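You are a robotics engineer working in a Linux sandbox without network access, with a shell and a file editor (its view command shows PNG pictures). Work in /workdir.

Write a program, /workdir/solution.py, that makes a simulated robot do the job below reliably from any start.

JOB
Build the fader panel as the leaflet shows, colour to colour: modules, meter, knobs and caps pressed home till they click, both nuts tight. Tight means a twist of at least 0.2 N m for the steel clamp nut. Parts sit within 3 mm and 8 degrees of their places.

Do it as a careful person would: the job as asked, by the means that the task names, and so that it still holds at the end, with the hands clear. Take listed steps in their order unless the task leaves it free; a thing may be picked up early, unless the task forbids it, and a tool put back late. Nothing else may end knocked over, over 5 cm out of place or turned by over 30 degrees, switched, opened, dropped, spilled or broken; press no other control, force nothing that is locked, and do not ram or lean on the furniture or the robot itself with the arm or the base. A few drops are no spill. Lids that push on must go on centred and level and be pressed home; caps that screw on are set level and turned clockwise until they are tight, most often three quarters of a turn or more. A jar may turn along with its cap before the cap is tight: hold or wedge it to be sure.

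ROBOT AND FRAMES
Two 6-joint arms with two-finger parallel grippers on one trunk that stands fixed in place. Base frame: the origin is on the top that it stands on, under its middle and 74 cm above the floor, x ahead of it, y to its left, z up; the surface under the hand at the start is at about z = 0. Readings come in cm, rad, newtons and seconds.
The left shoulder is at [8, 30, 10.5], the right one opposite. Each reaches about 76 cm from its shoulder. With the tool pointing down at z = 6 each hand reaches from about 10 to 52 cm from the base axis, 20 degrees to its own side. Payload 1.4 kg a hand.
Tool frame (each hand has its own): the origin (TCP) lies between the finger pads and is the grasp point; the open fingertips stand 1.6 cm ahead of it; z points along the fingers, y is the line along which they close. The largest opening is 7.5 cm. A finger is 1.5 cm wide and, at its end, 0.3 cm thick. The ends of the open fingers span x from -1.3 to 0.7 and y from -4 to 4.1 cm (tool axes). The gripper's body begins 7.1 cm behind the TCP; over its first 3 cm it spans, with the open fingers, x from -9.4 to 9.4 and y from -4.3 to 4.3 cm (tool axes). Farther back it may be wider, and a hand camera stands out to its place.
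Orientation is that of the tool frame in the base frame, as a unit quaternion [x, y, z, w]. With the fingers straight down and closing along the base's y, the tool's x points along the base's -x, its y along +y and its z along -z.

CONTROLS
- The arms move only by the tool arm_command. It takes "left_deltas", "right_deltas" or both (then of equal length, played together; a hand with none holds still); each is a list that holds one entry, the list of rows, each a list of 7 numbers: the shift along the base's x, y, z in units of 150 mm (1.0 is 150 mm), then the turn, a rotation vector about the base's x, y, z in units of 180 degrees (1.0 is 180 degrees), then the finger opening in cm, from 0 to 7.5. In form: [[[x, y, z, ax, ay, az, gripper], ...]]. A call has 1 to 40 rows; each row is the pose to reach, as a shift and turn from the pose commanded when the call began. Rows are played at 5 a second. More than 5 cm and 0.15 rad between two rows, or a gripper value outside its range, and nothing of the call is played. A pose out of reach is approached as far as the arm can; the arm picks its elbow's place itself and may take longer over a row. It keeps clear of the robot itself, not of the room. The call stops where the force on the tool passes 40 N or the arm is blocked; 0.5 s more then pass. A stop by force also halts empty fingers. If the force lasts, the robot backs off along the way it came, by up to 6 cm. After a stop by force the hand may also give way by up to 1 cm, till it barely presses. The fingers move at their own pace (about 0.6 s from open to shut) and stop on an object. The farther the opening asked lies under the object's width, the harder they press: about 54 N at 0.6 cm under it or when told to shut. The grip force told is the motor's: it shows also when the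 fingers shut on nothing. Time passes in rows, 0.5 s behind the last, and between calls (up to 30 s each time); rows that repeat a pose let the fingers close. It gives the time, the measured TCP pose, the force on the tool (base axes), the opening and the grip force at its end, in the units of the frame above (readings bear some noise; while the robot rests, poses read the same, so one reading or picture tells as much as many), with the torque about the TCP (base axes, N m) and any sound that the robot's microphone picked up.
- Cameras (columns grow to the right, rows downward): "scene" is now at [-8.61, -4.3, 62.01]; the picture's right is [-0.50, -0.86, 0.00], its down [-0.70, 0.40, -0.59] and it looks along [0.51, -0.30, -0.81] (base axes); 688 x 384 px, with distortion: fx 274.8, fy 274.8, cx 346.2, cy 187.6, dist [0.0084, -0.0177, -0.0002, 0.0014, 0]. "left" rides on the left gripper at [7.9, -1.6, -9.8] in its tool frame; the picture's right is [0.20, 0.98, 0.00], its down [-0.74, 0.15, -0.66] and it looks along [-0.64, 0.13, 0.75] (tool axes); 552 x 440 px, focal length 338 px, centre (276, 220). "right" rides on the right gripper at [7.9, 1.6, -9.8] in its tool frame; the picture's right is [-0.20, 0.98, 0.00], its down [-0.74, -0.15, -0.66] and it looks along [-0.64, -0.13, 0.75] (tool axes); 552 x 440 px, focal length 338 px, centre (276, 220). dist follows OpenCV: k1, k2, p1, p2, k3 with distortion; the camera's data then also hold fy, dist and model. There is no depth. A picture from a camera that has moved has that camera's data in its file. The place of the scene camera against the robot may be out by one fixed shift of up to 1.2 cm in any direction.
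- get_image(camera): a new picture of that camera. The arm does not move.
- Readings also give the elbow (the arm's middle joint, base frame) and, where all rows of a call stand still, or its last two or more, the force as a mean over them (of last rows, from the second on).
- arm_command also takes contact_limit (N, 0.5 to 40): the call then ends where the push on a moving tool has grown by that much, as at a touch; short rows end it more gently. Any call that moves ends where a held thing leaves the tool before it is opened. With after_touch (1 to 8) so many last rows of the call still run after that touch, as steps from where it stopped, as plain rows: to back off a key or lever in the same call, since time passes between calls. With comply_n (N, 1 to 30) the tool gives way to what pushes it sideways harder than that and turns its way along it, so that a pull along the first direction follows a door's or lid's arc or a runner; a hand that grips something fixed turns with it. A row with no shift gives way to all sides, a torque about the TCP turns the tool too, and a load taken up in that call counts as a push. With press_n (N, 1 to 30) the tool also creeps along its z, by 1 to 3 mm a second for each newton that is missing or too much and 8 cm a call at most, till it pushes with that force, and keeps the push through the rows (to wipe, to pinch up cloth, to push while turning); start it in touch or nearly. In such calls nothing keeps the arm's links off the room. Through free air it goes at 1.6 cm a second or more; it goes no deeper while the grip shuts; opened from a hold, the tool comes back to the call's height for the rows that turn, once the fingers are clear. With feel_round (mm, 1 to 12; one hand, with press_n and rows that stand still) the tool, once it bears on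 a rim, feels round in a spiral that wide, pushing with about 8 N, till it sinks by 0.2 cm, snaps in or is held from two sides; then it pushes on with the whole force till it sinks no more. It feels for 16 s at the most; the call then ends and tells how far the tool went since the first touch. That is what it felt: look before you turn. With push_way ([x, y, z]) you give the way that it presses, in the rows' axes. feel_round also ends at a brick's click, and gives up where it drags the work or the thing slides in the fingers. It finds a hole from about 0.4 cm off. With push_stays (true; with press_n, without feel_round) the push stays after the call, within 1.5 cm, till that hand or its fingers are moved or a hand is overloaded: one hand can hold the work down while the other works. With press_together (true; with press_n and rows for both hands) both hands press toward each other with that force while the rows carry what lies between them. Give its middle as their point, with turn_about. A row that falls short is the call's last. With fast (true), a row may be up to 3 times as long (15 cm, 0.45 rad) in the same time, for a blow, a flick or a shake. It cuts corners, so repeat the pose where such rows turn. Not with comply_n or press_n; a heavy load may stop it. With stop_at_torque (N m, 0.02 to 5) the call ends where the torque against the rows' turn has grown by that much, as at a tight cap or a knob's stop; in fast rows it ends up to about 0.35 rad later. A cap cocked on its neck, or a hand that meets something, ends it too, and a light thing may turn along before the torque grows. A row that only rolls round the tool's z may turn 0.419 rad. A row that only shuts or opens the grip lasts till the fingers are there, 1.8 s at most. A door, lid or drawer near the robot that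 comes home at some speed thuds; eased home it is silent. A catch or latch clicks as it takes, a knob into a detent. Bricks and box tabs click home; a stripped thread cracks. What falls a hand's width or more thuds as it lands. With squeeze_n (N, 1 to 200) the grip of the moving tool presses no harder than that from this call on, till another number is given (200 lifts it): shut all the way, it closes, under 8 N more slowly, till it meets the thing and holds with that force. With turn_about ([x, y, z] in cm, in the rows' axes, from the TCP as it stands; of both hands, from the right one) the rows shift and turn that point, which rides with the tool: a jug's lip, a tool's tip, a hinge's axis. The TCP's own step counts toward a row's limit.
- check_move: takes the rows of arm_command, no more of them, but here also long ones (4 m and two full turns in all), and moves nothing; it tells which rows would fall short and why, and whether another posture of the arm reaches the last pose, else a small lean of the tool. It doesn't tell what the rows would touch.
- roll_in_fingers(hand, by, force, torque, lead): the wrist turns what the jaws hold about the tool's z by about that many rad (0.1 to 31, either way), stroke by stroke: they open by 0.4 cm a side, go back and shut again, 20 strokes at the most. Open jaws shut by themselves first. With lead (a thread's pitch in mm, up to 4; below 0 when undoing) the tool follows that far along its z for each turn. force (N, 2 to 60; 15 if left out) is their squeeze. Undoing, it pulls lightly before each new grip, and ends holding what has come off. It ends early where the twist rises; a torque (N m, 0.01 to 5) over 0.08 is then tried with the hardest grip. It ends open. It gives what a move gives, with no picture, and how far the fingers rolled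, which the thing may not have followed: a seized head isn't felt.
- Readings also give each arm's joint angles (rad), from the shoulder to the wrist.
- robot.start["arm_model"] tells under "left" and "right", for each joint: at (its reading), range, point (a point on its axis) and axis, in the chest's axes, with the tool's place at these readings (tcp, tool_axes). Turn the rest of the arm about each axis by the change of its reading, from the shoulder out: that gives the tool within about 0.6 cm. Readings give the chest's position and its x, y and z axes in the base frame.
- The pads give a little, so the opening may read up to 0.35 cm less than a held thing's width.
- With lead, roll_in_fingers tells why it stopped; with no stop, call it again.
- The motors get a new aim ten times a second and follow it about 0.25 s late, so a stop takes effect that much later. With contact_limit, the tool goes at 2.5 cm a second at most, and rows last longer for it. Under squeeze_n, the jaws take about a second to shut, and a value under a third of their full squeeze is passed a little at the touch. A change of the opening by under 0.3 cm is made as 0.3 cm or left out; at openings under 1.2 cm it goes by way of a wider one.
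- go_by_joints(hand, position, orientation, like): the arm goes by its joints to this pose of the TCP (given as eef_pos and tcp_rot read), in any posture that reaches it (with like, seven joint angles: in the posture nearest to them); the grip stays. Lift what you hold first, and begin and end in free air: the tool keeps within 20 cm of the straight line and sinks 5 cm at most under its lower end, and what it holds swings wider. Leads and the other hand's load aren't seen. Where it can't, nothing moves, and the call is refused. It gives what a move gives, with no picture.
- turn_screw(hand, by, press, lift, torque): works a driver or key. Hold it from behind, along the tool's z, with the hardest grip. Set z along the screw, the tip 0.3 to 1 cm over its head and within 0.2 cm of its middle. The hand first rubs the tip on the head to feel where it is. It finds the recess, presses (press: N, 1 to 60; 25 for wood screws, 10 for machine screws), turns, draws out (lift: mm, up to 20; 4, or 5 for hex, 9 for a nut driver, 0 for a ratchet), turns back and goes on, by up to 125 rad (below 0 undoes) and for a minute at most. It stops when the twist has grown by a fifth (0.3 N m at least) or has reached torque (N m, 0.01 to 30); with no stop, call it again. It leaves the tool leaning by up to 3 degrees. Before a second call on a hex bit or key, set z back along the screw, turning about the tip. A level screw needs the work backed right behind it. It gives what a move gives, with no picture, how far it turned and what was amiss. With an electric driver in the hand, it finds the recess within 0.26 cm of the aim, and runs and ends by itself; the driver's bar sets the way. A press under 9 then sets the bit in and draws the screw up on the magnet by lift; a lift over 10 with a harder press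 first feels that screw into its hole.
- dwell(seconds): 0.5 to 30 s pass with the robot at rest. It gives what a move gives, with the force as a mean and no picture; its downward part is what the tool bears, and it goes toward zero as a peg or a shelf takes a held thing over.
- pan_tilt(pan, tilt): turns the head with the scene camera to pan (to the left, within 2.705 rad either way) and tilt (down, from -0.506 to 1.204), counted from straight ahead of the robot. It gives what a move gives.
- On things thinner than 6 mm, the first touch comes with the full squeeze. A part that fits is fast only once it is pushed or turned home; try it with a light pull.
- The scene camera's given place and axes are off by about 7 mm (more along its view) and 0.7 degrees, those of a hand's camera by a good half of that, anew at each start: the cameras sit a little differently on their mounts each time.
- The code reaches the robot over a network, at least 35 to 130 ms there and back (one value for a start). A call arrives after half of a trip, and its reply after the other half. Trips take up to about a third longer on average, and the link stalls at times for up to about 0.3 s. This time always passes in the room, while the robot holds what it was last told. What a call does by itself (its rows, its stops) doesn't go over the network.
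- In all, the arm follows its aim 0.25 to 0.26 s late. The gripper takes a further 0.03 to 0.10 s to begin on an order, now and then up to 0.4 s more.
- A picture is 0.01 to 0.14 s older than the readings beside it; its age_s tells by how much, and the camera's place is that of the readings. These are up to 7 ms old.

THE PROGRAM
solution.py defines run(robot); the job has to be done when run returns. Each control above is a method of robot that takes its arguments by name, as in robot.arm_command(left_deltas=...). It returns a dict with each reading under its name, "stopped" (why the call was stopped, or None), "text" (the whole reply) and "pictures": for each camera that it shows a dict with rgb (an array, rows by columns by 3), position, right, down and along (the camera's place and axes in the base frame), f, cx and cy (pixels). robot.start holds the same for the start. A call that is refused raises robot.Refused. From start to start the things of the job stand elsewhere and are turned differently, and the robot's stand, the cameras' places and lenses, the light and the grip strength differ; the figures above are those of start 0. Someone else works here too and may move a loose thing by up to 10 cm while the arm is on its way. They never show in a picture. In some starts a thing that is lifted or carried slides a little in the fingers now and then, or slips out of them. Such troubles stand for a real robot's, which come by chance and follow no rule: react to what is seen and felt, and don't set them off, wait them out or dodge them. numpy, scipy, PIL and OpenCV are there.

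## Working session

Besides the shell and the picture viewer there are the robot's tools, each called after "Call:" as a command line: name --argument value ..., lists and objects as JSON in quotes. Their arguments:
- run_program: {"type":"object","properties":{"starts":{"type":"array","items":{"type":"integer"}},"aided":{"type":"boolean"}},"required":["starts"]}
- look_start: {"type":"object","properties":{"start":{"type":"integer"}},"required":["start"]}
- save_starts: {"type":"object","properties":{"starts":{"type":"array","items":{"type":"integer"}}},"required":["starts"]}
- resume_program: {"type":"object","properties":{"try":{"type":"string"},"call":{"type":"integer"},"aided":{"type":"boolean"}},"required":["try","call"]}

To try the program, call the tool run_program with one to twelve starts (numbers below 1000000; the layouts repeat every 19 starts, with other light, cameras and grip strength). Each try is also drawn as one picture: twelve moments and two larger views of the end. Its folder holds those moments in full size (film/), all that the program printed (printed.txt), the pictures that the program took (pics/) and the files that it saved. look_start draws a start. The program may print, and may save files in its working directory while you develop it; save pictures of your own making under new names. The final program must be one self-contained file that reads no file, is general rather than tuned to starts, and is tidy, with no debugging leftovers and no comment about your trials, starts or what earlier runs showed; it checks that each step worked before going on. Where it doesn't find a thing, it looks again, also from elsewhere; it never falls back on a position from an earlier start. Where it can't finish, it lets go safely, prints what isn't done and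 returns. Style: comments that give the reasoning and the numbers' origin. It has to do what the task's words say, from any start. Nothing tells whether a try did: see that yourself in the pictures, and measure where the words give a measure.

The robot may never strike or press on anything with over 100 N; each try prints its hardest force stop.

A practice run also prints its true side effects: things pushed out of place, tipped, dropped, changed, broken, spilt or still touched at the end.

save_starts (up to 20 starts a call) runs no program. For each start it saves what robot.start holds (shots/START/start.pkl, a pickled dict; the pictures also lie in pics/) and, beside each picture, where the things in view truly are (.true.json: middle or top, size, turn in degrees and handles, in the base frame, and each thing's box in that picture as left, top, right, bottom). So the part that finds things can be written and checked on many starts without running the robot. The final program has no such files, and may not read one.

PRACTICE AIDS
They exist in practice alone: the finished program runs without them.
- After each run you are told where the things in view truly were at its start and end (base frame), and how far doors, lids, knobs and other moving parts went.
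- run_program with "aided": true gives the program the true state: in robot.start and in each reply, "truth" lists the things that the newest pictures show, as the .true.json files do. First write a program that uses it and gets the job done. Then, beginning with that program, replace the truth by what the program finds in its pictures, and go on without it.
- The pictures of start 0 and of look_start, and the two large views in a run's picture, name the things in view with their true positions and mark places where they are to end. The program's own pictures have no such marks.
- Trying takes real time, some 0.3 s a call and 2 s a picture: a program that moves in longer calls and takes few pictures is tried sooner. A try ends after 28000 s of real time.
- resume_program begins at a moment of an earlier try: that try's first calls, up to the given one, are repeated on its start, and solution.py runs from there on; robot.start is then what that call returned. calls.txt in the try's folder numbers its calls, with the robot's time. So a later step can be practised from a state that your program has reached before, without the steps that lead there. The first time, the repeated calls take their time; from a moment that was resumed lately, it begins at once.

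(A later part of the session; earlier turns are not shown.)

```bash
cd /workdir; cat dev/t_n2.py; cat dev/nutdata.py; cat dev/t_n1.py; cat dev/v.py; cat dev/drive.py; cat dev/sum.py
```

```text
from nutdata import *
import time
def agree(picture, shape, poses, field=None, parts=False):
    some = np.flatnonzero(shape.face1.any(axis=1))
    T = inverse(picture.camera) @ poses
    R = T[:, :3, :3].transpose(0, 2, 1)
    point = shape.point[some] @ R + T[:, None, :3, 3]
    sight = unit(point)
    first, second, side = (-(vector[some] @ R * sight).sum(2) for vector in (shape.face1, shape.face2, shape.side))
    seen = np.clip(np.maximum(first, second) / 0.4, 0, 1) * (side >= 0)
    uv = picture.project(point)
    u, v = np.moveaxis(unit(picture.project(point + 0.01 * shape.along[some] @ R) - uv), 2, 0)
    cos, sin = np.moveaxis(picture.sample(uv, picture.edge_field if field is None else field), 2, 0)
    weight = seen * picture.inside(uv) * shape.weight[some]
    val=cos * (v * v - u * u) - sin * 2 * u * v
    if parts: return (weight*val).sum(1)/np.maximum(weight.sum(1),1e-6), weight.sum(1)
    return (weight * (val - 0.2)).sum(1)
def mk():
    P={}
    s=P['knurl']=Shape(0.3)
    for z in (0.65,1.0):
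        pt,al,out=s.round_points(0,0,z,1.26); s.add(pt,EZ,out,out,al,weight=1.5)
    s=P['top']=Shape(0.3); s.ring(0,0,1.27,1.25,weight=1.5)
    s=P['bot']=Shape(0.3); s.ring(0,0,0.38,1.25,-EZ,weight=1.5)
    s=P['collar']=Shape(0.3); s.ring(0,0,0,0.74,-EZ,weight=.8,side=-EZ)
    s=P['hole']=Shape(0.3); s.disc(0,0,1.3,.318,None); s.disc(0,0,0,.318,None,up=-EZ)
    return P
PARTS=mk(); ALL=Shape.joined(list(PARTS.values()))
def rest(R,xy,level):
    z=level+0.65+np.maximum(1.26*np.hypot(R[:,0,2],R[:,1,2])+np.where(R[:,2,2]>0,.29,.65)*np.abs(R[:,2,2]),.65*np.abs(R[:,2,2])+.75*np.hypot(R[:,0,2],R[:,1,2]))-0.65
    return z
TUM=Rotation.random(700,random_state=0).as_matrix()
def search(p,pixel,level,hole):
    rnd=np.random.default_rng(0); R=TUM; off=np.zeros((len(R),2)); 
    for s in (1,.6,.35,.2,.1,0):
        z=rest(R,None,level)
        if s==1:
            toward=unit(p.camera[:3,3]-p.on_level(pixel,level+1))
            mark=(R[:,:,2]*.65*np.sign(R[:,:,2]@toward)[:,None]) if hole else 1.2*unit(toward-R[:,:,2]*(R[:,:,2]@toward)[:,None])+.15*R[:,:,2]
            xy=(p.on_level(pixel,z+mark[:,2])-mark)[:,:2]
            if not hole: R=np.tile(R,(3,1,1)); z=np.tile(z,3); xy=np.tile(xy,(3,1))+rnd.normal(size=(len(R),2))*.25
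        P=pose(np.c_[xy,z]-R@NUT.middle,R); sc=agree(p,ALL,P); o=np.argsort(-sc)[:12]
        if s==0: return P[o[0]],sc[o[0]]
        k=np.repeat(o,30); j=np.ones((len(k),1)); j[::30]=0
        R=rotation(rnd.normal(size=(len(k),3))*.15*s*j)@R[k]; xy=xy[k]+rnd.normal(size=(len(k),2))*.15*s*j
def knurls(p):
    f=p.edge_field; m=np.linalg.norm(cv2.GaussianBlur(f,(0,0),4),axis=2)
    pk=(m==cv2.dilate(m,np.ones((21,21))))&(m>.42)
    return [(np.array([u,v],float),m[v,u]) for v,u in zip(*np.nonzero(pk))]
truth=pickle.load(open('/workdir/dev/nut_truth.pkl','rb'))
truth['up19']=nut_at((41.4,-40.31,1.65),0,0); truth['up35']=nut_at((32.75,22.6,1.65),0,0); truth['over']=nut_at((55.6,-34.7,.65),180,0); truth.pop('rim_board2')
if __name__=='__main__':
  for name,T in truth.items():
    mid=apply(T,NUT.middle); level=MAT if name in('rim_board','up19','up35') else 0; print('==',name)
    for p in views(name)[:22]:
        c=p.pixel(mid); r=338/p.d*1.6; t=time.time()
        seeds=[(s,True) for s in spots(p,-1,.08,.6) if np.linalg.norm(s-c)<r]; K=[(s,m) for s,m in knurls(p) if np.linalg.norm(s-c)<r]
        seeds+=[(s,False) for s,m in K]
        res=[(*search(p,s,level,h),h) for s,h in seeds]
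        view=np.degrees(angle_between(T[:3,2],p.camera[:3,3]-mid))
        txt=f'{p.n:5d} d{p.d:3.0f} v{view:4.0f} seeds h{sum(h for _,h in seeds)} k{[round(float(m),2) for _,m in K]} true {agree(p,ALL,T[None])[0]:5.1f}'
        if res:
            P,sc,h=max(res,key=lambda r:r[1]); txt+=f' | found {sc:5.1f} err {np.linalg.norm(apply(P,NUT.middle)-mid):.2f} {np.degrees(angle_between(P[:3,2],T[:3,2])):4.0f}deg '+' '.join('%s %.2f'%(k[0],agree(p,s,P[None],parts=True)[0][0]) for k,s in PARTS.items())
        print(txt)
import sys; sys.path[:0]=['/workdir/dev','/workdir/src']
from v import *
def nut_at(mid,tilt,yaw):
    R=rotation(yaw*DEG*EZ)@rotation(tilt*DEG*EY); return pose(np.array(mid)-R@NUT.middle,R)
# run, first, last call, rough middle
SETS={'rim_board':('041_start24',524,818,(40.15,-37.75,2.27)),
      'corner':('042_start19',0,1430,(48.2,22.75,0.95)),
      'rim_corner':('042_start19',1440,1980,(48.35,22.85,1.27)),
      'rim_board2':('042_start19',1995,2500,(20.97,2.09,2.27)),
      'lean23':('042_start35',0,450,(51.15,-43.35,0.9)),
      'lean48':('042_start35',460,822,(51.05,-43.2,1.1)),
      'over':('040_start24',455,505,(55.5,-34.6,0.65)),
      'up19':('042_start19',0,1031,(41.4,-40.3,1.65)),
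      'up35':('042_start35',0,346,(32.7,22.6,1.65))}
@functools.lru_cache(None)
def LK(run): return looks(run)
def views(name,far=45):
    run,a,b,mid=SETS[name]; mid=np.array(mid); out=[]
    for n,l in sorted(LK(run).items()):
        d=np.linalg.norm(mid-l['camera'][:3,3])
        if not a<=n<=b or d>far or l['load']: continue
        p=picture(run,n,l); B=Bench(l['console'],(-30,25))
        if not B.clear_view(p,mid+0.8*EZ+1.0*B.AROUND): continue
        p.n,p.d,p.l=n,d,l; out.append(p)
    return out
def bench_of(p):
    l=p.l; B=Bench(l['console'],(-30,25))
    for k,c,T,seated,d in l['things']:
        if k=='nut' and not seated: continue
        t=Thing(KINDS[k],c,T); t.seated=seated; B.things.append(t)
    B.balance(p); return B
from nutdata import *
KN=Shape(0.22)
for z in (0.6,0.9):
    pt,al,out=KN.round_points(0,0,z,1.26); KN.add(pt,EZ,out,out,al,weight=2)
PL=Shape(0.22)
PL.ring(0,0,1.27,1.25,weight=1.5); PL.ring(0,0,0.38,1.25,-EZ,weight=1.5); PL.ring(0,0,0,0.74,-EZ,weight=1,side=-EZ); PL.disc(0,0,1.3,.318,None); PL.disc(0,0,0,.318,None,up=-EZ)
if __name__=='__main__':
  truth={}; ims=[]; lab=[]
  for name in SETS:
    V=views(name); near=sorted(V,key=lambda p:p.d)[:10]; near=[p for p in near if p.d<34]
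    rnd=np.random.default_rng(0); mid=np.array(SETS[name][3]); N=3000
    R=Rotation.random(N,random_state=1).as_matrix(); m=mid+rnd.normal(size=(N,3))*.12
    fields={id(p):p.edge_field for p in near}
    for s in (1,.7,.5,.3,.2,.1):
        P=pose(m-R@NUT.middle,R); sc=sum(agreement(p,PL,P)+.5*agreement(p,KN,P) for p in near)
        o=np.argsort(-sc)[:15]; best=P[o[0]]
        R=rotation(rnd.normal(size=(900,3))*.2*s)@np.repeat(R[o],60,0); m=np.repeat(m[o],60,0)+rnd.normal(size=(900,3))*.2*s
    T=NUT.plain(best); truth[name]=T
    print(name,len(V),len(near),apply(T,NUT.middle).round(2),'tilt',round(np.degrees(np.arccos(T[2,2]))),'yaw',round(np.degrees(np.arctan2(T[1,2],T[0,2]))),'low',round(apply(T,NUT.corners)[:,2].min(),2),round(sc.max()/len(near),2))
    for p in near[:3]:
        h=338/p.d*2.4; s=100/h; im=draw(p,NUT.shapes[None],inverse(p.camera)@T,s=s); u,v=(s*p.pixel(apply(T,NUT.middle))).astype(int); im=cv2.copyMakeBorder(im,100,100,100,100,0); ims.append(im[v:v+200,u:u+200]); lab.append(f'{name} {p.n}')
  pickle.dump(truth,open('/workdir/dev/nut_truth.pkl','wb')); mont(ims,'/workdir/view/a.png',9,1,lab)
"""v.py RUN n1,n2,.. [half scale cols] [o]  -> view/a.png ; crops round the TCP, turned upright; o = overlay"""
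import sys,glob,json,pickle; sys.path[:0]=['/workdir/dev','/workdir/src']
from j_job import *
from mont import mont
from tools import draw
KINDS={k.name:k for k in (MODULE,METER,BAR,NUT,KNOB,FADER,KEY)}
def looks(run):
    out={}
    with open(f'/workdir/runs/{run}/looks.pkl','rb') as f:
        while True:
            try: l=pickle.load(f); out[l['n']]=l
            except EOFError: return out
@functools.lru_cache(None)
def files(run):
    ns=[int(l.split()[0]) for l in open(f'/workdir/runs/{run}/calls.txt') if 'get_image' in l]
    fs=sorted((f for f in glob.glob(f'/workdir/runs/{run}/pics/*.png') if '/000_' not in f),key=lambda f:int(f.split('/')[-1].split('_')[0]))
    return dict(zip(ns[::-1],fs[::-1]))
def picture(run,n,l=None):
    f=files(run)[n]; d=json.load(open(f[:-4]+'.json')); d['rgb']=cv2.imread(f)[...,::-1]
    p=Picture(d,f[:-4].split('_')[-1])
    if l: p.camera=l['camera']; p.blockers=[s.moved(inverse(l['mount'])) for s in gripper_solids(l['opening'])]
    return p
if __name__=='__main__':
    run=sys.argv[1]; ns=[int(v) for v in sys.argv[2].split(',')]; h,s,cols=(int(sys.argv[3]),float(sys.argv[4]),int(sys.argv[5])) if len(sys.argv)>5 else (0,1,3)
    ov=sys.argv[-1]=='o'; L=looks(run); ims=[]
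    for n in ns:
        l=L.get(n); p=picture(run,n,l); im=p.rgb[...,::-1]; im=np.clip((im/max(120,np.percentile(im,99)))**.7*255,0,255).astype(np.uint8)
        im=cv2.resize(im,None,fx=s,fy=s,interpolation=cv2.INTER_CUBIC)
        if ov and l:
            if l['load']: draw(p,KINDS[l['load'][0]].shapes[l['load'][1]],inverse(l['mount'])@l['load'][2],im,s=s)
            for k,c,T,seated,d in l['things']:
                if not seated: draw(p,KINDS[k].shapes[c],inverse(p.camera)@T,im,s=s,col=(255,0,255))
        if h: H=int(h*s); u,v=int(276*s),int(200*s); im=im[v-H:v+H,u-H:u+H]
        ims.append(cv2.rotate(im,cv2.ROTATE_180) if p.name!='scene' else im)
    mont(ims,'/workdir/view/a.png',cols,1,ns)
import sys; sys.path[:0]=['/workdir/dev','/workdir/src']
from j_job import *
import base, pickle, traceback, json, copyreg, os
np.set_printoptions(precision=2,suppress=True,linewidth=200,legacy='1.25')
def extra(r): return [l for l in r['text'].split('\n') if not l.startswith(('left_','right_','left joints','right joints','chest','head ','time','stops so far','stopped in'))]
KINDS={k.name:k for k in (MODULE,METER,BAR,NUT,KNOB,FADER,KEY)}
class P(pickle.Pickler):
    def persistent_id(s,o):
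        if isinstance(o,Kind): return ('kind',o.name)
        if isinstance(o,Rec): return ('robot',)
        if isinstance(o,Picture): return ('pic',o.camera)
        if isinstance(o,(Shape,Fit)): return ('none',)
class U(pickle.Unpickler):
    def find_class(s,m,n): return super().find_class('j_job' if m=='i_job' else m,n)
    def persistent_load(s,p): return KINDS[p[1]] if p[0]=='kind' else s.robot if p[0]=='robot' else None
def load_snap(path,R=None):
    u=U(open(path,'rb')); u.robot=R; job=u.load(); B=job.bench; B.frame=CONSOLE.moved(B.console)
    for t in B.things: t.shape=t.kind.shapes[t.colour]; t.views=[]
    for t in B.things:
        if t.seated and t.kind is not NUT: t.pose[2,3]=t.kind.seat
    B.rebuild()
    if not hasattr(B,'leaflet'): B.leaflet=(-30,20)
    if not hasattr(job.planner,'failed'): job.planner.failed=[]
    for s in getattr(job,'nuts',[]): s.turns=getattr(s,'turns',0)
    for a in job.arms:
        if a.load: a.load.thing.shape=a.load.thing.kind.shapes[a.load.thing.colour]
    if not hasattr(job,'done'):
        job.farther={}; job.nuts=[]; job.tight=False; job.done=set()
        for a in job.arms: a.clicks=0; del a.model.sightings[12:]
        for st in STEPS:
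            for p in st:
                if any(t.seated and t.kind is p[0] and t.colour==p[1] for t in B.things): job.done.add(p)
    return job
class Rec:
    def __init__(s,robot,n=0): s.r=robot; s.start=robot.start; s.Refused=robot.Refused; s.n=n; s.truth={}; s.t=0; base.REC=s
    def snapshot(s,job,name):
        keep=[a.reply for a in job.arms]
        for a in job.arms: a.reply={k:v for k,v in a.reply.items() if k!='pictures'}
        with open(f'snap_{s.n}.pkl','wb') as f: P(f).dump(job)
        say('=====',name,'cpu',round(time.process_time()))
        if name==open('/workdir/dev/stop.txt').read().strip(): raise Trouble('dev stop')
    def __getattr__(s,name):
        f=getattr(s.r,name)
        def g(**kw):
            s.n+=1; r=f(**kw); s.t=r.get('time_s',s.t)
            for t in r.get('truth') or []: s.truth[t['name']]=t
            if name not in('get_image','check_move') and (extra(r) or r['stopped']): say('   !',name,r['stopped'],extra(r))
            return r
        return g
_look=Scout.look
def look(self,arm,*a,**k):
    p=_look(self,arm,*a,**k)
    with open('looks.pkl','ab') as f: pickle.dump(dict(n=self.robot.n,hand=arm.hand,camera=p.camera,mount=arm.model.mount,opening=arm.opening,anchored=p.anchored,console=self.bench.console,q=arm.q,force=arm.force,
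        load=arm.load and (arm.load.thing.kind.name,arm.load.thing.colour,arm.load.hold,arm.load.usual),things=[(t.kind.name,t.colour,t.pose,t.seated,t.doubt) for t in self.bench.things]),f)
    return p
Scout.look=look
_cmd=Arm.command
def command(self,aims,free=True,**o):
    rec=dict(n=self.robot.n,hand=self.hand,aim0=self.aim.copy(),q0=self.q.copy(),side0=self.side.copy(),aims=np.array(aims),free=free,known=self.aim_known,leads=self.leads.copy(),t0=self.robot.t,o=o)
    r=_cmd(self,aims,free,**o); rec.update(q1=self.q.copy(),t1=self.robot.t,force=self.force,tau=self.chain.weight_torque(self.q),stopped=r['stopped'])
    with open('moves.pkl','ab') as f: pickle.dump(rec,f)
    return r
Arm.command=command
def run(robot):
    R=Rec(robot)
    if robot.start['time_s']<1: job=Job(R)
    else:
        run,n,*rest=open('/workdir/dev/resume.txt').read().split(); R.n=int(n); job=load_snap(f'/workdir/runs/{run}/snap_{n}.pkl',R)
        if rest:
            import importlib; Job.work=importlib.import_module(rest[0]).experiment
    try:
        try: job.work()
        except Trouble as t: say('STOPPED',t,traceback.format_exc()); print('STOPPED',t)
        job.withdraw()
        say('UNDONE',job.undone(),'cpu',round(time.process_time())); print('UNDONE',job.undone())
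    except Exception: say(traceback.format_exc()); print(traceback.format_exc()[-600:])
"""sum.py RUNPREFIX : one-paragraph summary of each try"""
import sys,glob,re
for d in sorted(glob.glob(f'/workdir/runs/{sys.argv[1]}*'),key=lambda d:int(d.split('start')[1])):
    try: L=open(d+'/dev.txt').read().split('\n')
    except OSError: continue
    n=lambda w: sum(w in l for l in L)
    print(d.split('/')[-1],'|',L[-2][:90],'| dips',n('## dip'),'confirm',n(' confirm'),'lay',n('lay down'),'aims',n('  aim'),'thud',n('thud'),'stops',n('stopped in row'),'short',n('out of reach'),'sweeps',n(' sweep'))
    if len(sys.argv)<3:
        part=''
        for l in L:
            if '=====' in l: part=l.split('=====')[1].split('cpu')[0]
            if 'TROUBLE' in l or 'STOPPED' in l or 'Error' in l: print('     ',l[:130],'<',part)
```

```bash
cd /workdir; cat src/e_space.py; ls runs | tail -20; df -h /workdir | tail -1
```

```text
from d_arm import *

# ---------------------------------------------------------------------------
# What is in the hand's way, and ways round it.
# ---------------------------------------------------------------------------

BOARD = (-11.6, 20.4, -43.2, 37.2)  # the parts board: x and y bounds in the console's frame


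def post_solid(x, y, radius, z0, z1):
    angle = np.arange(8) * np.pi / 4
    return Solid([(x + 1.04 * radius * np.cos(a), y + 1.04 * radius * np.sin(a), z) for a in angle for z in (z0, z1)])


def room_solids(console, leaflet, base=np.eye(4)):
    """Table, board, leaflet, walls and cloth as the scene camera shows them round the console,
    the last three with a centimetre to spare; then the robot's own mast and feet.
    leaflet holds the y bounds of that, in the console's frame."""
    lean = 28 * np.tan(20 * DEG)
    room = [box_solid((BOARD[0], BOARD[2], -5), (BOARD[1], BOARD[3], MAT)),
            Solid([(x, y, z) for y in leaflet for x, z in ((22.0, 0), (40, 0), (22.0 + lean, 28), (40, 28))]),
            box_solid((42, -100, 0), (60, 100, 90)), box_solid((-60, 65, 0), (60, 90, 90)),
            box_solid((-12, -80, 0), (14, -49, 7))]
    robot = [post_solid(0, 0, radius, 0, top) for radius, top in ((5.5, 6), (3.8, 11), (2.8, 70))]
    for y in (30, -30):
        robot += [box_solid((2.5, y - 10.2, 0), (9.8, y + 10.2, 0.5)), post_solid(6.2, y, 3.8, 0, 13)]
    table = box_solid((-100, -150, -9), (150, 150, 0))
    return [table] + [s.moved(console) for s in room] + [s.moved(base) for s in robot]


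@functools.lru_cache(maxsize=32)
def hand_points(opening):
    """Points on the hand (tool frame), and how much room to leave round each."""
    fingers = []
    for z in (TIP, 1.0, 0.5, 0.0, -0.7, -1.4, -2.5, -3.7, -5.0, -6.5):
        far = np.interp(z, (-6.5, -5.0, -3.7, TIP), (-9.2, -8.2, -5.3, -0.54))
        thick = np.interp(z, (-5.1, -1.4, TIP), (2.4, 0.74, 0.28))
        for share in np.linspace(0, 1, min(6, int((0.73 - far) / 0.7) + 2)):
            x, out = 0.73 + share * (far - 0.73), thick + share * (0.28 - thick)
            fingers += [(x, side * (opening / 2 + y), z) for side in (1, -1) for y in (0, out)]
    # The body's size is given for its first 3 cm; the wrist behind it is off the tool's axis.
    body = [(x, y, -7.1) for x in np.linspace(-9.4, 9.4, 9) for y in np.linspace(-4.3, 4.3, 5)]
    body += [(x, y, -11.5) for x in np.linspace(-9.4, 9.4, 5) for y in (-4.3, 0, 4.3)]
    body += [(x, y, z) for x in (-8.4, -4.4, -0.4) for y in (-4, 0, 4) for z in (-16, -21)]
    return np.array(fingers + body), np.r_[np.zeros(len(fingers)), np.full(len(body), 0.3)]


# The robot keeps a hand off its own body, going by its readings. These spheres on the right hand
# (x, y, z, radius) and the capsules in guard_room match check_move's answers to about 0.5 cm.
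FINGER_SPHERES = np.array([(0.3, 0.4, 2.6, 0), (-1.6, 0.5, 0.6, 0.8), (0.4, 0.3, 0.1, 1.2), (0.1, 1.1, -3.9, 1.7),
                           (-0.1, 1.9, -6.4, 1.7), (-2.7, 0.3, -1.7, 1.6), (-4.1, 0.5, -3.6, 2.0),
                           (-3.5, 2.6, -6.9, 1.1), (-6.9, 0.5, -6.3, 3.0)])  # y counts from the pad
HAND_SPHERES = np.array([(-11.2, 6.6, -10, 1.5), (-11.2, -6.6, -10, 1.5), (-0.3, 4, -8.1, 1.2), (-0.3, -4, -8.1, 1.2),
                         (-11.1, 1.8, -11.5, 1.7), (8.2, 2.1, -8, 1.6), (10.5, 1.4, -8.9, 0.2), (8.4, 1.8, -11.1, 2.3),
                         (3.9, 0.9, -13.2, 2.9), (-6, 0.6, -10.4, 4.2)])


def guard_room(chain, q, opening):
    """How far the hand is from where that guard stops it, at these readings or at each of many."""
    T, axes, (foot, shoulder, elbow, *_) = chain.frames(np.nan_to_num(q))
    finger = FINGER_SPHERES + (0, opening / 2, 0, 0)
    spheres = np.r_[finger, finger * (1, -1, 1, 1), HAND_SPHERES * (1, -np.sign(chain.foot[1]), 1, 1)]
    centres = np.moveaxis(spheres[:, :3] @ np.swapaxes(T[..., :3, :3], -1, -2) + T[..., None, :3, 3], -2, 0)
    foot, outward, up = foot * (1, 1, 0), unit((shoulder - foot) * (1, 1, 0)), unit(elbow - shoulder)
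    other = chain.foot * (1, -1, 0)
    # (one end, the way to the other, radius): the mast and its drum; both feet; the other arm,
    # which is parked upright; this arm's shoulder and upper arm
    capsules = [(np.zeros(3), 70 * EZ, 0.3), (np.zeros(3), 4 * EZ, 4.6),
                *((at + (1.5, -8.3, z), 16.6 * EY, 1.7) for at in (foot, other) for z in (0.5, 2, 3.5, 5)),
                (other + 10.6 * EZ, 25 * EZ, 3.0),
                (foot + 10.6 * EZ - outward, 3 * outward, 4.1),
                (shoulder + 1.8 * up - 2.6 * np.cross(np.cross(EZ, outward), up), 24 * up, 4.8)]
    room = np.inf
    for end, along, radius in capsules:
        share = np.clip(((centres - end) * along).sum(-1) / (along * along).sum(-1), 0, 1)
        distance = np.linalg.norm(centres - end - share[..., None] * along, axis=-1)
        room = np.minimum(room, (distance.T - spheres[:, 3]).min(axis=-1) - radius)
    return room


class Obstacles:
    """Solids gathered for quick tests of many points."""

    def __init__(self, solids):
        self.solids = list(solids)
        self.low = np.array([s.corners.min(axis=0) for s in self.solids])
        self.high = np.array([s.corners.max(axis=0) for s in self.solids])

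    def clearance(self, points, pad=0.0, most=3.0):
        """The least distance of the points from the solids, or most if it is more than that."""
        near = ((self.low < points.max(axis=0) + most) & (self.high > points.min(axis=0) - most)).all(axis=1)
        solids = [s for s, is_near in zip(self.solids, near) if is_near]
        if not solids:
            return most
        planes = np.concatenate([s.planes for s in solids])
        first = np.cumsum([0] + [len(s.planes) for s in solids[:-1]])
        distance = np.maximum.reduceat(planes[:, :3] @ points.T + planes[:, 3:], first)
        return min(most, float((distance - pad).min()))

    def room(self, arm, q, opening, load=np.zeros((0, 3))):
        """The clearance of hand, load (points in the tool's frame), elbow and forearm at these readings."""
        points, pad = hand_points(round(opening, 1))
        joints = apply(arm.model.base, arm.chain.frames(q)[2][2:4])
        forearm = joints[0] + np.linspace(0, 1, 4)[:, None] * (joints[1] - joints[0])
        return min(self.clearance(apply(arm.model.tool(q), np.r_[points, load]), np.r_[pad, np.zeros(len(load))]),
                   self.clearance(forearm, 4.5, 8.0), guard_room(arm.chain, q, opening))

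    def admit(self, T, opening, margin):
        """Whether the hand fits in at T, also if it is off sideways by margin."""
        points, pad = hand_points(round(opening, 1))
        points = apply(T, points) + margin * np.array([EX, EY, -EX, -EY])[:, None]
        return self.clearance(points.reshape(-1, 3), np.tile(pad, 4), 0.5) > 0.1


def arm_solids(arm):
    """An arm as boxes, for the other one to keep away from and to know what it hides."""
    joints = arm.chain.frames(arm.q)[2]
    cube = np.array(list(itertools.product((-4, 4), repeat=3)))
    ends = [joints[1], joints[2], joints[3], apply(arm.tool, (-4.4, 0, -14))]
    links = [Solid(np.r_[a + cube, b + cube]) for a, b in zip(ends, ends[1:])]
    return links + [Solid(apply(arm.tool, hand_points(round(arm.opening, 1))[0])[::3])]


def raised(arm, q, height, way=EZ):
    """Readings with the TCP moved that far up, or along another way. The fingers lean outward
    as far as is needed to keep the wrist off its end and the elbow from stretching."""
    T = shifted(arm.model.tool(q), height * way)
    outward = unit((T[:3, 3] - arm.chain.foot) * (1, 1, 0))
    poses = pose(T[:3, 3], rotation(np.outer(np.arange(0, 50, 0.5) * DEG, np.cross(outward, EZ))) @ T[:3, :3])
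    readings = np.nan_to_num(arm.model.rough_readings(poses))
    good = ((readings[:, 3] < arm.chain.range[3, 1] - 0.05) & (readings[:, 2] > min(q[2] - 0.02, 0.5))
            & (arm.chain.overbend(readings) < arm.chain.overbend(q) + 0.01) & (np.abs(readings - q).max(axis=1) < 0.7))
    return arm.chain.within(arm.model.readings(poses[np.argmax(good)]), 0.04) if good.any() else q


SLANTS = EZ + rotation(np.outer(np.arange(8) * np.pi / 4, EZ))[:, 0]


def way_out(arm, q, room):
    """Readings that lead up from q in steps of 2 cm, at a slant where that gives more room."""
    path = [q]
    for _ in range(6):
        def merit(step):
            return -np.inf if step is path[-1] else min(room(step), 2.5)

        step = raised(arm, path[-1], 2)
        if merit(step) < 2.2:
            slanted = max((raised(arm, path[-1], 2, way) for way in SLANTS), key=merit)
            step = slanted if merit(slanted) > merit(step) + 0.3 else step
        path.append(step)
    return path


def plan_way(arm, goal, opening, solids, shunned, least=0):
    """Three paths of readings that lead to the goal (readings): up, across by the joints, and down.

    The fingers end with that opening. The way across also keeps out of the shunned solids.
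    Up and down are at least that many steps long. None if no free way is found.
    """
    near, everything = Obstacles(solids), Obstacles(solids + shunned)
    load = arm.load.points if arm.load else np.zeros((0, 3))

    def room(q):
        return everything.room(arm, q, max(arm.opening, opening), load)

    def free(a, b, margin):
        n = int(np.abs(b - a) @ (45, 35, 30, 22, 22, 14) / 2.5) + 1
        order = np.argsort(np.abs(np.arange(n + 1) - n / 2))
        return all(room(a + (b - a) * k / n) >= margin for k in order)

    rise = way_out(arm, arm.here, lambda q: near.room(arm, q, arm.opening, load))
    fall = way_out(arm, goal, lambda q: near.room(arm, q, arm.opening if arm.load else opening, load))
    rooms, random = [[room(q) for q in path] for path in (rise, fall)], np.random.default_rng(least)
    for margin in (2.0, 1.0, 0.3):
        for up, down in sorted(itertools.product(range(least, 7), repeat=2), key=sum):
            if min(rooms[0][up], rooms[1][down]) < margin:
                continue
            start, end = rise[up], fall[down]
            vias = [arm.chain.within((start + end) / 2 + random.normal(size=6) * (0.3, 0.3, 0.3, 0.2, 0.2, 0.6), 0.05)
                    for _ in range(30 if min(up, down) >= 3 and abs(up - down) in (0, 3) else 0)]
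            across = [end] if free(start, end, margin) else next(
                ([via, via, end] for via in vias if free(start, via, margin) and free(via, end, margin)), None)
            if across:
                return rise[1:up + 1], across, fall[:down][::-1]
    return None


DOWN = np.diag([-1.0, 1.0, -1.0])  # the tool's axes with the fingers down and the camera looking along +x


def tool_pose(position, yaw=0.0, tilt=0.0):
    """Fingers down, the camera looking towards yaw; a tilt swings the fingertips that way."""
    return pose(position, rotation(yaw * EZ) @ rotation(-tilt * EY) @ DOWN)


def turned(R, count):
    """A rotation, turned about the vertical in count equal steps."""
    return rotation(np.outer(np.arange(count) * 2 * np.pi / count, EZ)) @ R
037_start23
037_start24
037_start26
037_start30
037_start31
037_start32
037_start33
037_start34
038_start32
039_start32
040_start24
041_start24
042_start19
042_start21
042_start27
042_start35
042_start36
042_start37
042_start42
042_start43
/dev/vda        252G  3.5G   78G   5% /
```

```bash
cd /workdir; for r in 029 034 037 042; do python dev/sum.py $r; done 2>&1 | cut -c1-190
```

```text
029_start0 | 1211 1415s UNDONE [] cpu 93 | dips 23 confirm 20 lay 4 aims 76 thud 0 stops 0 short 0 sweeps 0
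      113 152s TROUBLE the yellow module has left the fingers <  yellow module 
      830 1015s TROUBLE the yellow knob sits too badly in the fingers <  yellow knob 
029_start1 | 2347 1241s UNDONE ['green knob', 'red fader cap', 'yellow fader cap', 'blue fader cap', 'g | dips 11 confirm 11 lay 0 aims 27 thud 0 stops 0 short 0 sweeps 0
      867 780s TROUBLE no sure way to take the blue knob <  blue knob 
      1163 821s TROUBLE no sure way to take the blue knob <  blue knob 
      1459 862s TROUBLE no sure way to take the blue knob <  blue knob 
      1755 903s TROUBLE no sure way to take the blue knob <  blue knob 
      2051 944s TROUBLE no sure way to take the blue knob <  blue knob 
      2067 966s TROUBLE no sure way to take the green knob <  green knob 
      2083 984s TROUBLE no sure way to take the green knob <  green knob 
      2106 1010s TROUBLE no sure way to take the green knob <  green knob 
      2125 1033s TROUBLE no sure way to take the green knob <  green knob 
      2147 1058s TROUBLE no sure way to take the green knob <  green knob 
      2247 1114s TROUBLE no sure way to take the green knob <  green knob 
      2280 1155s TROUBLE no sure way to take the green knob <  green knob 
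      2308 1189s TROUBLE no sure way to take the green knob <  green knob 
      2327 1211s TROUBLE no sure way to take the green knob <  green knob 
      2346 1234s TROUBLE no sure way to take the green knob <  green knob 
      2346 1234s STOPPED the leaflet's next step can't be begun Traceback (most recent call last): <  green knob 
029_start2 | 323 363s UNDONE ['nut', 'nut', 'red knob', 'yellow knob', 'blue knob', 'green knob', 'red  | dips 7 confirm 7 lay 0 aims 23 thud 0 stops 0 short 0 sweeps 0
      291 322s TROUBLE the fingers aren't on the nut <  screw 
      300 333s TROUBLE the fingers aren't on the nut <  screw 
      310 345s TROUBLE the fingers aren't on the nut <  screw 
      319 357s TROUBLE the fingers aren't on the nut <  screw 
      322 360s STOPPED the fingers aren't on the nut Traceback (most recent call last): <  screw 
029_start3 | 1143 1586s UNDONE ['yellow keycap'] cpu 139 | dips 19 confirm 19 lay 3 aims 54 thud 0 stops 0 short 0 sweeps 0
      844 962s TROUBLE no sure way to take the yellow keycap <  yellow keycap 
      860 996s TROUBLE no sure way to take the yellow keycap <  yellow keycap 
      876 1020s TROUBLE no sure way to take the yellow keycap <  yellow keycap 
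      892 1051s TROUBLE no sure way to take the yellow keycap <  yellow keycap 
      908 1084s TROUBLE no sure way to take the yellow keycap <  yellow keycap 
      995 1190s TROUBLE no sure way to take the yellow keycap <  yellow keycap 
      1046 1302s TROUBLE no sure way to take the yellow fader cap <  yellow keycap 
      1078 1389s TROUBLE no sure way to take the yellow fader cap <  yellow keycap 
      1110 1478s TROUBLE no sure way to take the yellow fader cap <  yellow keycap 
      1142 1582s TROUBLE no sure way to take the yellow fader cap <  yellow keycap 
      1142 1582s STOPPED the leaflet's next step can't be begun Traceback (most recent call last): <  yellow keycap 
029_start4 | 785 1068s UNDONE ['nut', 'red knob', 'yellow knob', 'blue knob', 'green knob', 'red fader  | dips 16 confirm 8 lay 1 aims 49 thud 0 stops 1 short 0 sweeps 6
      388 490s TROUBLE the clamp bar is nowhere to be seen <  None clamp bar 
      480 679s TROUBLE the clamp bar is nowhere to be seen <  None clamp bar 
      550 755s TROUBLE the nut sits too badly in the fingers <  None nut 
      754 1027s TROUBLE the fingers aren't on the nut <  screw 
      763 1038s TROUBLE the fingers aren't on the nut <  screw 
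      772 1047s TROUBLE the fingers aren't on the nut <  screw 
      781 1059s TROUBLE the fingers aren't on the nut <  screw 
      784 1063s STOPPED the fingers aren't on the nut Traceback (most recent call last): <  screw 
029_start5 | 1474 2548s UNDONE ['nut', 'red knob', 'yellow knob', 'blue knob', 'green knob', 'red fader | dips 16 confirm 9 lay 2 aims 41 thud 0 stops 0 short 14 sweeps 24
      467 587s TROUBLE the nut doesn't go in <  None nut 
      526 635s TROUBLE the nut doesn't go in <  None nut 
      556 666s TROUBLE the nut hasn't stayed in its place <  None nut 
      647 869s TROUBLE the nut is nowhere to be seen <  None nut 
      797 1192s TROUBLE the nut is nowhere to be seen <  None nut 
      913 1421s TROUBLE the nut is nowhere to be seen <  None nut 
      1039 1670s TROUBLE the nut is nowhere to be seen <  None nut 
      1170 1926s TROUBLE the nut is nowhere to be seen <  None nut 
      1341 2281s TROUBLE the nut is nowhere to be seen <  None nut 
      1473 2544s TROUBLE the nut is nowhere to be seen <  None nut 
      1473 2544s STOPPED the leaflet's next step can't be begun Traceback (most recent call last): <  None nut 
029_start7 | 334 392s UNDONE ['nut', 'nut', 'red knob', 'yellow knob', 'blue knob', 'green knob', 'red  | dips 9 confirm 7 lay 0 aims 26 thud 0 stops 0 short 0 sweeps 0
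      303 350s TROUBLE the fingers aren't on the nut <  screw 
      312 362s TROUBLE the fingers aren't on the nut <  screw 
      321 373s TROUBLE the fingers aren't on the nut <  screw 
      330 385s TROUBLE the fingers aren't on the nut <  screw 
      333 388s STOPPED the fingers aren't on the nut Traceback (most recent call last): <  screw 
029_start8 | 1522 1573s UNDONE [] cpu 111 | dips 38 confirm 20 lay 4 aims 105 thud 0 stops 0 short 0 sweeps 2
      470 520s TROUBLE the clamp bar doesn't go in <  None clamp bar 
      486 537s TROUBLE the fingers didn't get the clamp bar as planned <  None clamp bar 
      858 1010s TROUBLE no sure way to take the red knob <  red knob 
      874 1034s TROUBLE no sure way to take the red knob <  red knob 
      890 1057s TROUBLE no sure way to take the red knob <  red knob 
      906 1080s TROUBLE no sure way to take the red knob <  red knob 
      922 1104s TROUBLE no sure way to take the red knob <  red knob 
      1064 1169s TROUBLE no sure way to take the blue knob <  blue knob 
034_start20 | 1203 1455s UNDONE [] cpu 67 | dips 22 confirm 20 lay 0 aims 67 thud 0 stops 2 short 3 sweeps 0
      582 781s TROUBLE the fingers aren't on the nut <  screw 
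      597 798s TROUBLE the left arm was stopped: stopped in row 1 (left hand): the held thing left the tool; the commanded pose is now t <  screw 
034_start22 | 1255 1496s UNDONE [] cpu 80 | dips 31 confirm 20 lay 3 aims 80 thud 0 stops 0 short 0 sweeps 0
      336 389s TROUBLE the meter has shifted in the fingers <  None meter 
034_start23 | 1180 1413s UNDONE ['red knob', 'blue knob', 'green knob', 'red fader cap', 'yellow fader c | dips 11 confirm 9 lay 0 aims 29 thud 0 stops 3 short 9 sweeps 25
      580 894s TROUBLE the nut is nowhere to be seen <  None nut 
      838 1215s TROUBLE the fingers didn't get the red knob as planned <  red knob 
      946 1287s TROUBLE no free way for the right arm <  red knob 
      968 1287s TROUBLE no free way for the right arm <  red knob 
      990 1287s TROUBLE no free way for the right arm <  red knob 
      1012 1287s TROUBLE no free way for the right arm <  red knob 
      1083 1377s TROUBLE the fingers didn't get the blue knob as planned <  blue knob 
      1096 1396s TROUBLE the right arm was stopped: stopped in row 27 (right hand): the arm was blocked (arm near the robot's body); the <  blue knob 
      1115 1413s TROUBLE the fingers didn't get the blue knob as planned <  blue knob 
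      1115 1413s TROUBLE the blue knob is nowhere to be seen <  blue knob 
      1115 1413s TROUBLE the blue knob is nowhere to be seen <  blue knob 
      1115 1413s TROUBLE no free way for the right arm <  green knob 
      1115 1413s TROUBLE no free way for the right arm <  green knob 
      1115 1413s TROUBLE no free way for the right arm <  green knob 
      1115 1413s TROUBLE no free way for the right arm <  green knob 
      1115 1413s TROUBLE no free way for the right arm <  green knob 
      1128 1413s TROUBLE no free way for the right arm <  red knob 
      1141 1413s TROUBLE no free way for the right arm <  red knob 
      1154 1413s TROUBLE no free way for the right arm <  red knob 
      1167 1413s TROUBLE no free way for the right arm <  red knob 
      1180 1413s TROUBLE no free way for the right arm <  red knob 
      1180 1413s TROUBLE the blue knob is nowhere to be seen <  blue knob 
      1180 1413s TROUBLE the blue knob is nowhere to be seen <  blue knob 
      1180 1413s TROUBLE the blue knob is nowhere to be seen <  blue knob 
      1180 1413s TROUBLE the blue knob is nowhere to be seen <  blue knob 
      1180 1413s TROUBLE the blue knob is nowhere to be seen <  blue knob 
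      1180 1413s TROUBLE no free way for the right arm <  green knob 
      1180 1413s TROUBLE no free way for the right arm <  green knob 
      1180 1413s TROUBLE no free way for the right arm <  green knob 
      1180 1413s TROUBLE no free way for the right arm <  green knob 
      1180 1413s TROUBLE no free way for the right arm <  green knob 
      1180 1413s STOPPED the leaflet's next step can't be begun Traceback (most recent call last): <  green knob 
034_start24 | 1296 1707s UNDONE ['green keycap'] cpu 103 | dips 21 confirm 19 lay 6 aims 54 thud 0 stops 1 short 0 sweeps 0
      320 440s TROUBLE the fingers didn't get the nut as planned <  None nut 
      1097 1448s TROUBLE the green fader cap has left the fingers <  green fader cap 
      1296 1707s TROUBLE no free way for the right arm <  green keycap 
      1296 1707s TROUBLE no free way for the right arm <  green keycap 
      1296 1707s TROUBLE no free way for the right arm <  green keycap 
      1296 1707s TROUBLE no free way for the right arm <  green keycap 
      1296 1707s TROUBLE no free way for the right arm <  green keycap 
      1296 1707s TROUBLE no free way for the right arm <  green keycap 
      1296 1707s TROUBLE no free way for the right arm <  green keycap 
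      1296 1707s TROUBLE no free way for the right arm <  green keycap 
      1296 1707s TROUBLE no free way for the right arm <  green keycap 
      1296 1707s TROUBLE no free way for the right arm <  green keycap 
      1296 1707s STOPPED the leaflet's next step can't be begun Traceback (most recent call last): <  green keycap 
034_start25 | 1322 1615s UNDONE [] cpu 79 | dips 24 confirm 20 lay 3 aims 58 thud 0 stops 0 short 15 sweeps 1
034_start26 | 812 1097s UNDONE ['blue knob', 'green knob', 'red fader cap', 'yellow fader cap', 'blue fa | dips 14 confirm 10 lay 0 aims 32 thud 0 stops 0 short 0 sweeps 0
      812 1097s TROUBLE no free way for the right arm <  blue knob 
      812 1097s TROUBLE no free way for the right arm <  blue knob 
      812 1097s TROUBLE no free way for the right arm <  blue knob 
      812 1097s TROUBLE no free way for the right arm <  blue knob 
      812 1097s TROUBLE no free way for the right arm <  blue knob 
      812 1097s TROUBLE no free way for the right arm <  green knob 
      812 1097s TROUBLE no free way for the right arm <  green knob 
      812 1097s TROUBLE no free way for the right arm <  green knob 
      812 1097s TROUBLE no free way for the right arm <  green knob 
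      812 1097s TROUBLE no free way for the right arm <  green knob 
      812 1097s TROUBLE no free way for the right arm <  blue knob 
      812 1097s TROUBLE no free way for the right arm <  blue knob 
      812 1097s TROUBLE no free way for the right arm <  blue knob 
      812 1097s TROUBLE no free way for the right arm <  blue knob 
      812 1097s TROUBLE no free way for the right arm <  blue knob 
      812 1097s TROUBLE no free way for the right arm <  green knob 
      812 1097s TROUBLE no free way for the right arm <  green knob 
      812 1097s TROUBLE no free way for the right arm <  green knob 
      812 1097s TROUBLE no free way for the right arm <  green knob 
      812 1097s TROUBLE no free way for the right arm <  green knob 
      812 1097s STOPPED the leaflet's next step can't be begun Traceback (most recent call last): <  green knob 
034_start28 | 1154 1458s UNDONE [] cpu 79 | dips 23 confirm 20 lay 2 aims 57 thud 0 stops 0 short 5 sweeps 0
034_start29 | 1293 1673s UNDONE [] cpu 94 | dips 28 confirm 20 lay 4 aims 69 thud 0 stops 2 short 1 sweeps 0
      1079 1331s TROUBLE the fingers didn't get the yellow keycap as planned <  yellow keycap 
      1102 1375s TROUBLE the fingers didn't get the yellow keycap as planned <  yellow keycap 
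      1116 1410s TROUBLE the right arm was stopped: stopped in row 4 (right hand): the force on the tool passed its limit at 40 N (the r <  yellow keycap 
037_start23 | 1520 1897s UNDONE [] cpu 139 | dips 43 confirm 20 lay 7 aims 111 thud 0 stops 0 short 0 sweeps 0
      1115 1320s TROUBLE the green knob has shifted in the fingers <  green knob 
037_start24 | 2135 4040s UNDONE ['nut', 'red knob', 'yellow knob', 'blue knob', 'green knob', 'red fader | dips 9 confirm 9 lay 0 aims 18 thud 1 stops 2 short 0 sweeps 27
      250 373s TROUBLE the meter has left the fingers <  None meter 
      332 479s TROUBLE the nut has left the fingers <  None nut 
      499 717s TROUBLE the nut hasn't stayed in its place <  None nut 
      672 1074s TROUBLE the nut is nowhere to be seen <  None nut 
      837 1414s TROUBLE the nut is nowhere to be seen <  None nut 
      1019 1779s TROUBLE the nut is nowhere to be seen <  None nut 
      1207 2161s TROUBLE the nut is nowhere to be seen <  None nut 
      1395 2537s TROUBLE the nut is nowhere to be seen <  None nut 
      1595 2955s TROUBLE the nut is nowhere to be seen <  None nut 
      1825 3431s TROUBLE the nut is nowhere to be seen <  None nut 
      1980 3724s TROUBLE the nut is nowhere to be seen <  None nut 
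      2133 4032s TROUBLE the nut is nowhere to be seen <  None nut 
      2133 4032s STOPPED the leaflet's next step can't be begun Traceback (most recent call last): <  None nut 
037_start26 | 1547 2075s UNDONE [] cpu 152 | dips 35 confirm 20 lay 6 aims 101 thud 0 stops 0 short 0 sweeps 0
      1227 1588s TROUBLE the right arm doesn't get there <  blue fader cap 
      1233 1606s TROUBLE the right arm doesn't get there <  blue fader cap 
037_start30 | 1465 1988s UNDONE [] cpu 137 | dips 23 confirm 20 lay 5 aims 54 thud 0 stops 0 short 6 sweeps 0
      1077 1454s TROUBLE no sure way to take the red fader cap <  red fader cap 
      1121 1526s TROUBLE no sure way to take the red fader cap <  red fader cap 
      1161 1584s TROUBLE no sure way to take the red fader cap <  red fader cap 
037_start31 | 1098 1494s UNDONE [] cpu 85 | dips 26 confirm 20 lay 2 aims 65 thud 0 stops 2 short 0 sweeps 0
      379 497s TROUBLE the right arm was stopped: stopped in row 2 (right hand): the force on the tool passed its limit at 40 N (the rea <  None nut 
037_start32 | 1369 1925s UNDONE [] cpu 148 | dips 22 confirm 20 lay 5 aims 61 thud 0 stops 0 short 12 sweeps 1
      823 1114s TROUBLE the right arm doesn't get there <  green knob 
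      871 1165s TROUBLE the fingers didn't get the red fader cap as planned <  red fader cap 
      897 1204s TROUBLE the fingers didn't get the red fader cap as planned <  red fader cap 
      907 1220s TROUBLE the right arm doesn't get there <  red fader cap 
      1174 1593s TROUBLE the fingers didn't get the yellow keycap as planned <  yellow keycap 
      1203 1657s TROUBLE the right arm doesn't get there <  yellow keycap 
037_start33 | 1196 1588s UNDONE [] cpu 97 | dips 20 confirm 20 lay 3 aims 51 thud 0 stops 1 short 2 sweeps 0
      1115 1468s TROUBLE the blue keycap has left the fingers <  blue keycap 
037_start34 | 1317 1663s UNDONE [] cpu 117 | dips 31 confirm 20 lay 4 aims 70 thud 0 stops 2 short 0 sweeps 1
      110 200s TROUBLE the red module has left the fingers <  red module 
      126 223s TROUBLE the red module has left the fingers <  red module 
042_start19 | 2496 4505s UNDONE ['nut', 'red knob', 'yellow knob', 'blue knob', 'green knob', 'red fader | dips 11 confirm 7 lay 1 aims 26 thud 0 stops 1 short 0 sweeps 44
      191 275s TROUBLE the blue module has left the fingers <  blue module 
      313 535s TROUBLE the blue module is nowhere to be seen <  blue module 
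      467 874s TROUBLE the blue module is nowhere to be seen <  blue module 
      640 1245s TROUBLE the blue module is nowhere to be seen <  blue module 
      803 1576s TROUBLE the blue module is nowhere to be seen <  blue module 
      819 1599s TROUBLE the fingers didn't get the green module as planned <  green module 
      1327 2312s TROUBLE the nut is nowhere to be seen <  None nut 
      1439 2545s TROUBLE the fingers didn't get the nut as planned <  None nut 
      1585 2810s TROUBLE the nut is nowhere to be seen <  None nut 
      1724 3059s TROUBLE the nut is nowhere to be seen <  None nut 
      1855 3306s TROUBLE the nut is nowhere to be seen <  None nut 
      2150 3884s TROUBLE the nut is nowhere to be seen <  None nut 
      2275 4122s TROUBLE the nut is nowhere to be seen <  None nut 
      2374 4297s TROUBLE the nut is nowhere to be seen <  None nut 
      2455 4434s TROUBLE the nut is nowhere to be seen <  None nut 
      2494 4500s TROUBLE the nut is nowhere to be seen <  None nut 
      2494 4500s STOPPED the leaflet's next step can't be begun Traceback (most recent call last): <  None nut 
042_start21 | 1206 1625s UNDONE [] cpu 98 | dips 23 confirm 20 lay 3 aims 59 thud 0 stops 0 short 0 sweeps 2
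042_start27 | 1293 1839s UNDONE [] cpu 101 | dips 21 confirm 20 lay 3 aims 48 thud 0 stops 0 short 0 sweeps 2
042_start35 | 1476 2692s UNDONE ['yellow knob', 'red fader cap', 'yellow fader cap', 'blue fader cap', ' | dips 13 confirm 11 lay 3 aims 34 thud 0 stops 0 short 0 sweeps 13
      597 938s TROUBLE the nut is nowhere to be seen <  None nut 
      730 1204s TROUBLE the nut is nowhere to be seen <  None nut 
      831 1403s TROUBLE the fingers didn't get the nut as planned <  None nut 
      970 1687s TROUBLE the nut is nowhere to be seen <  None nut 
      1006 1757s TROUBLE the fingers didn't get the nut as planned <  None nut 
      1263 2154s TROUBLE no sure way to take the yellow knob <  yellow knob 
      1276 2205s TROUBLE no sure way to take the yellow knob <  yellow knob 
      1292 2254s TROUBLE no sure way to take the yellow knob <  yellow knob 
      1305 2296s TROUBLE no sure way to take the yellow knob <  yellow knob 
      1321 2342s TROUBLE no sure way to take the yellow knob <  yellow knob 
      1415 2509s TROUBLE no sure way to take the yellow knob <  yellow knob 
      1431 2554s TROUBLE no sure way to take the yellow knob <  yellow knob 
      1445 2597s TROUBLE no sure way to take the yellow knob <  yellow knob 
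      1460 2640s TROUBLE no sure way to take the yellow knob <  yellow knob 
      1474 2684s TROUBLE no sure way to take the yellow knob <  yellow knob 
      1474 2684s STOPPED the leaflet's next step can't be begun Traceback (most recent call last): <  yellow knob 
042_start36 | 1310 1724s UNDONE [] cpu 121 | dips 27 confirm 20 lay 3 aims 67 thud 0 stops 0 short 0 sweeps 0
      1025 1269s TROUBLE the fingers didn't get the green fader cap as planned <  green fader cap 
      1073 1371s TROUBLE the fingers didn't get the green fader cap as planned <  green fader cap 
042_start37 | 1405 1908s UNDONE [] cpu 144 | dips 21 confirm 20 lay 7 aims 61 thud 0 stops 0 short 0 sweeps 0
      881 1162s TROUBLE the yellow knob sits too badly in the fingers <  yellow knob 
042_start42 | 1324 1877s UNDONE [] cpu 153 | dips 26 confirm 20 lay 5 aims 63 thud 0 stops 0 short 0 sweeps 0
      1095 1453s TROUBLE the fingers didn't get the red keycap as planned <  red keycap 
042_start43 | 1320 1894s UNDONE [] cpu 170 | dips 26 confirm 20 lay 7 aims 61 thud 0 stops 3 short 0 sweeps 0
      326 440s TROUBLE the clamp bar has left the fingers <  None clamp bar 
      501 723s TROUBLE the nut has shifted in the fingers <  None nut 
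      1023 1419s TROUBLE the green fader cap has left the fingers <  green fader cap 
      1042 1468s TROUBLE the fingers didn't get the green fader cap as planned <  green fader cap 
      1082 1570s TROUBLE the green fader cap isn't seen in the fingers <  green fader cap 
      1083 1571s TROUBLE in freeing the green fader cap has left the fingers <  green fader cap 
```

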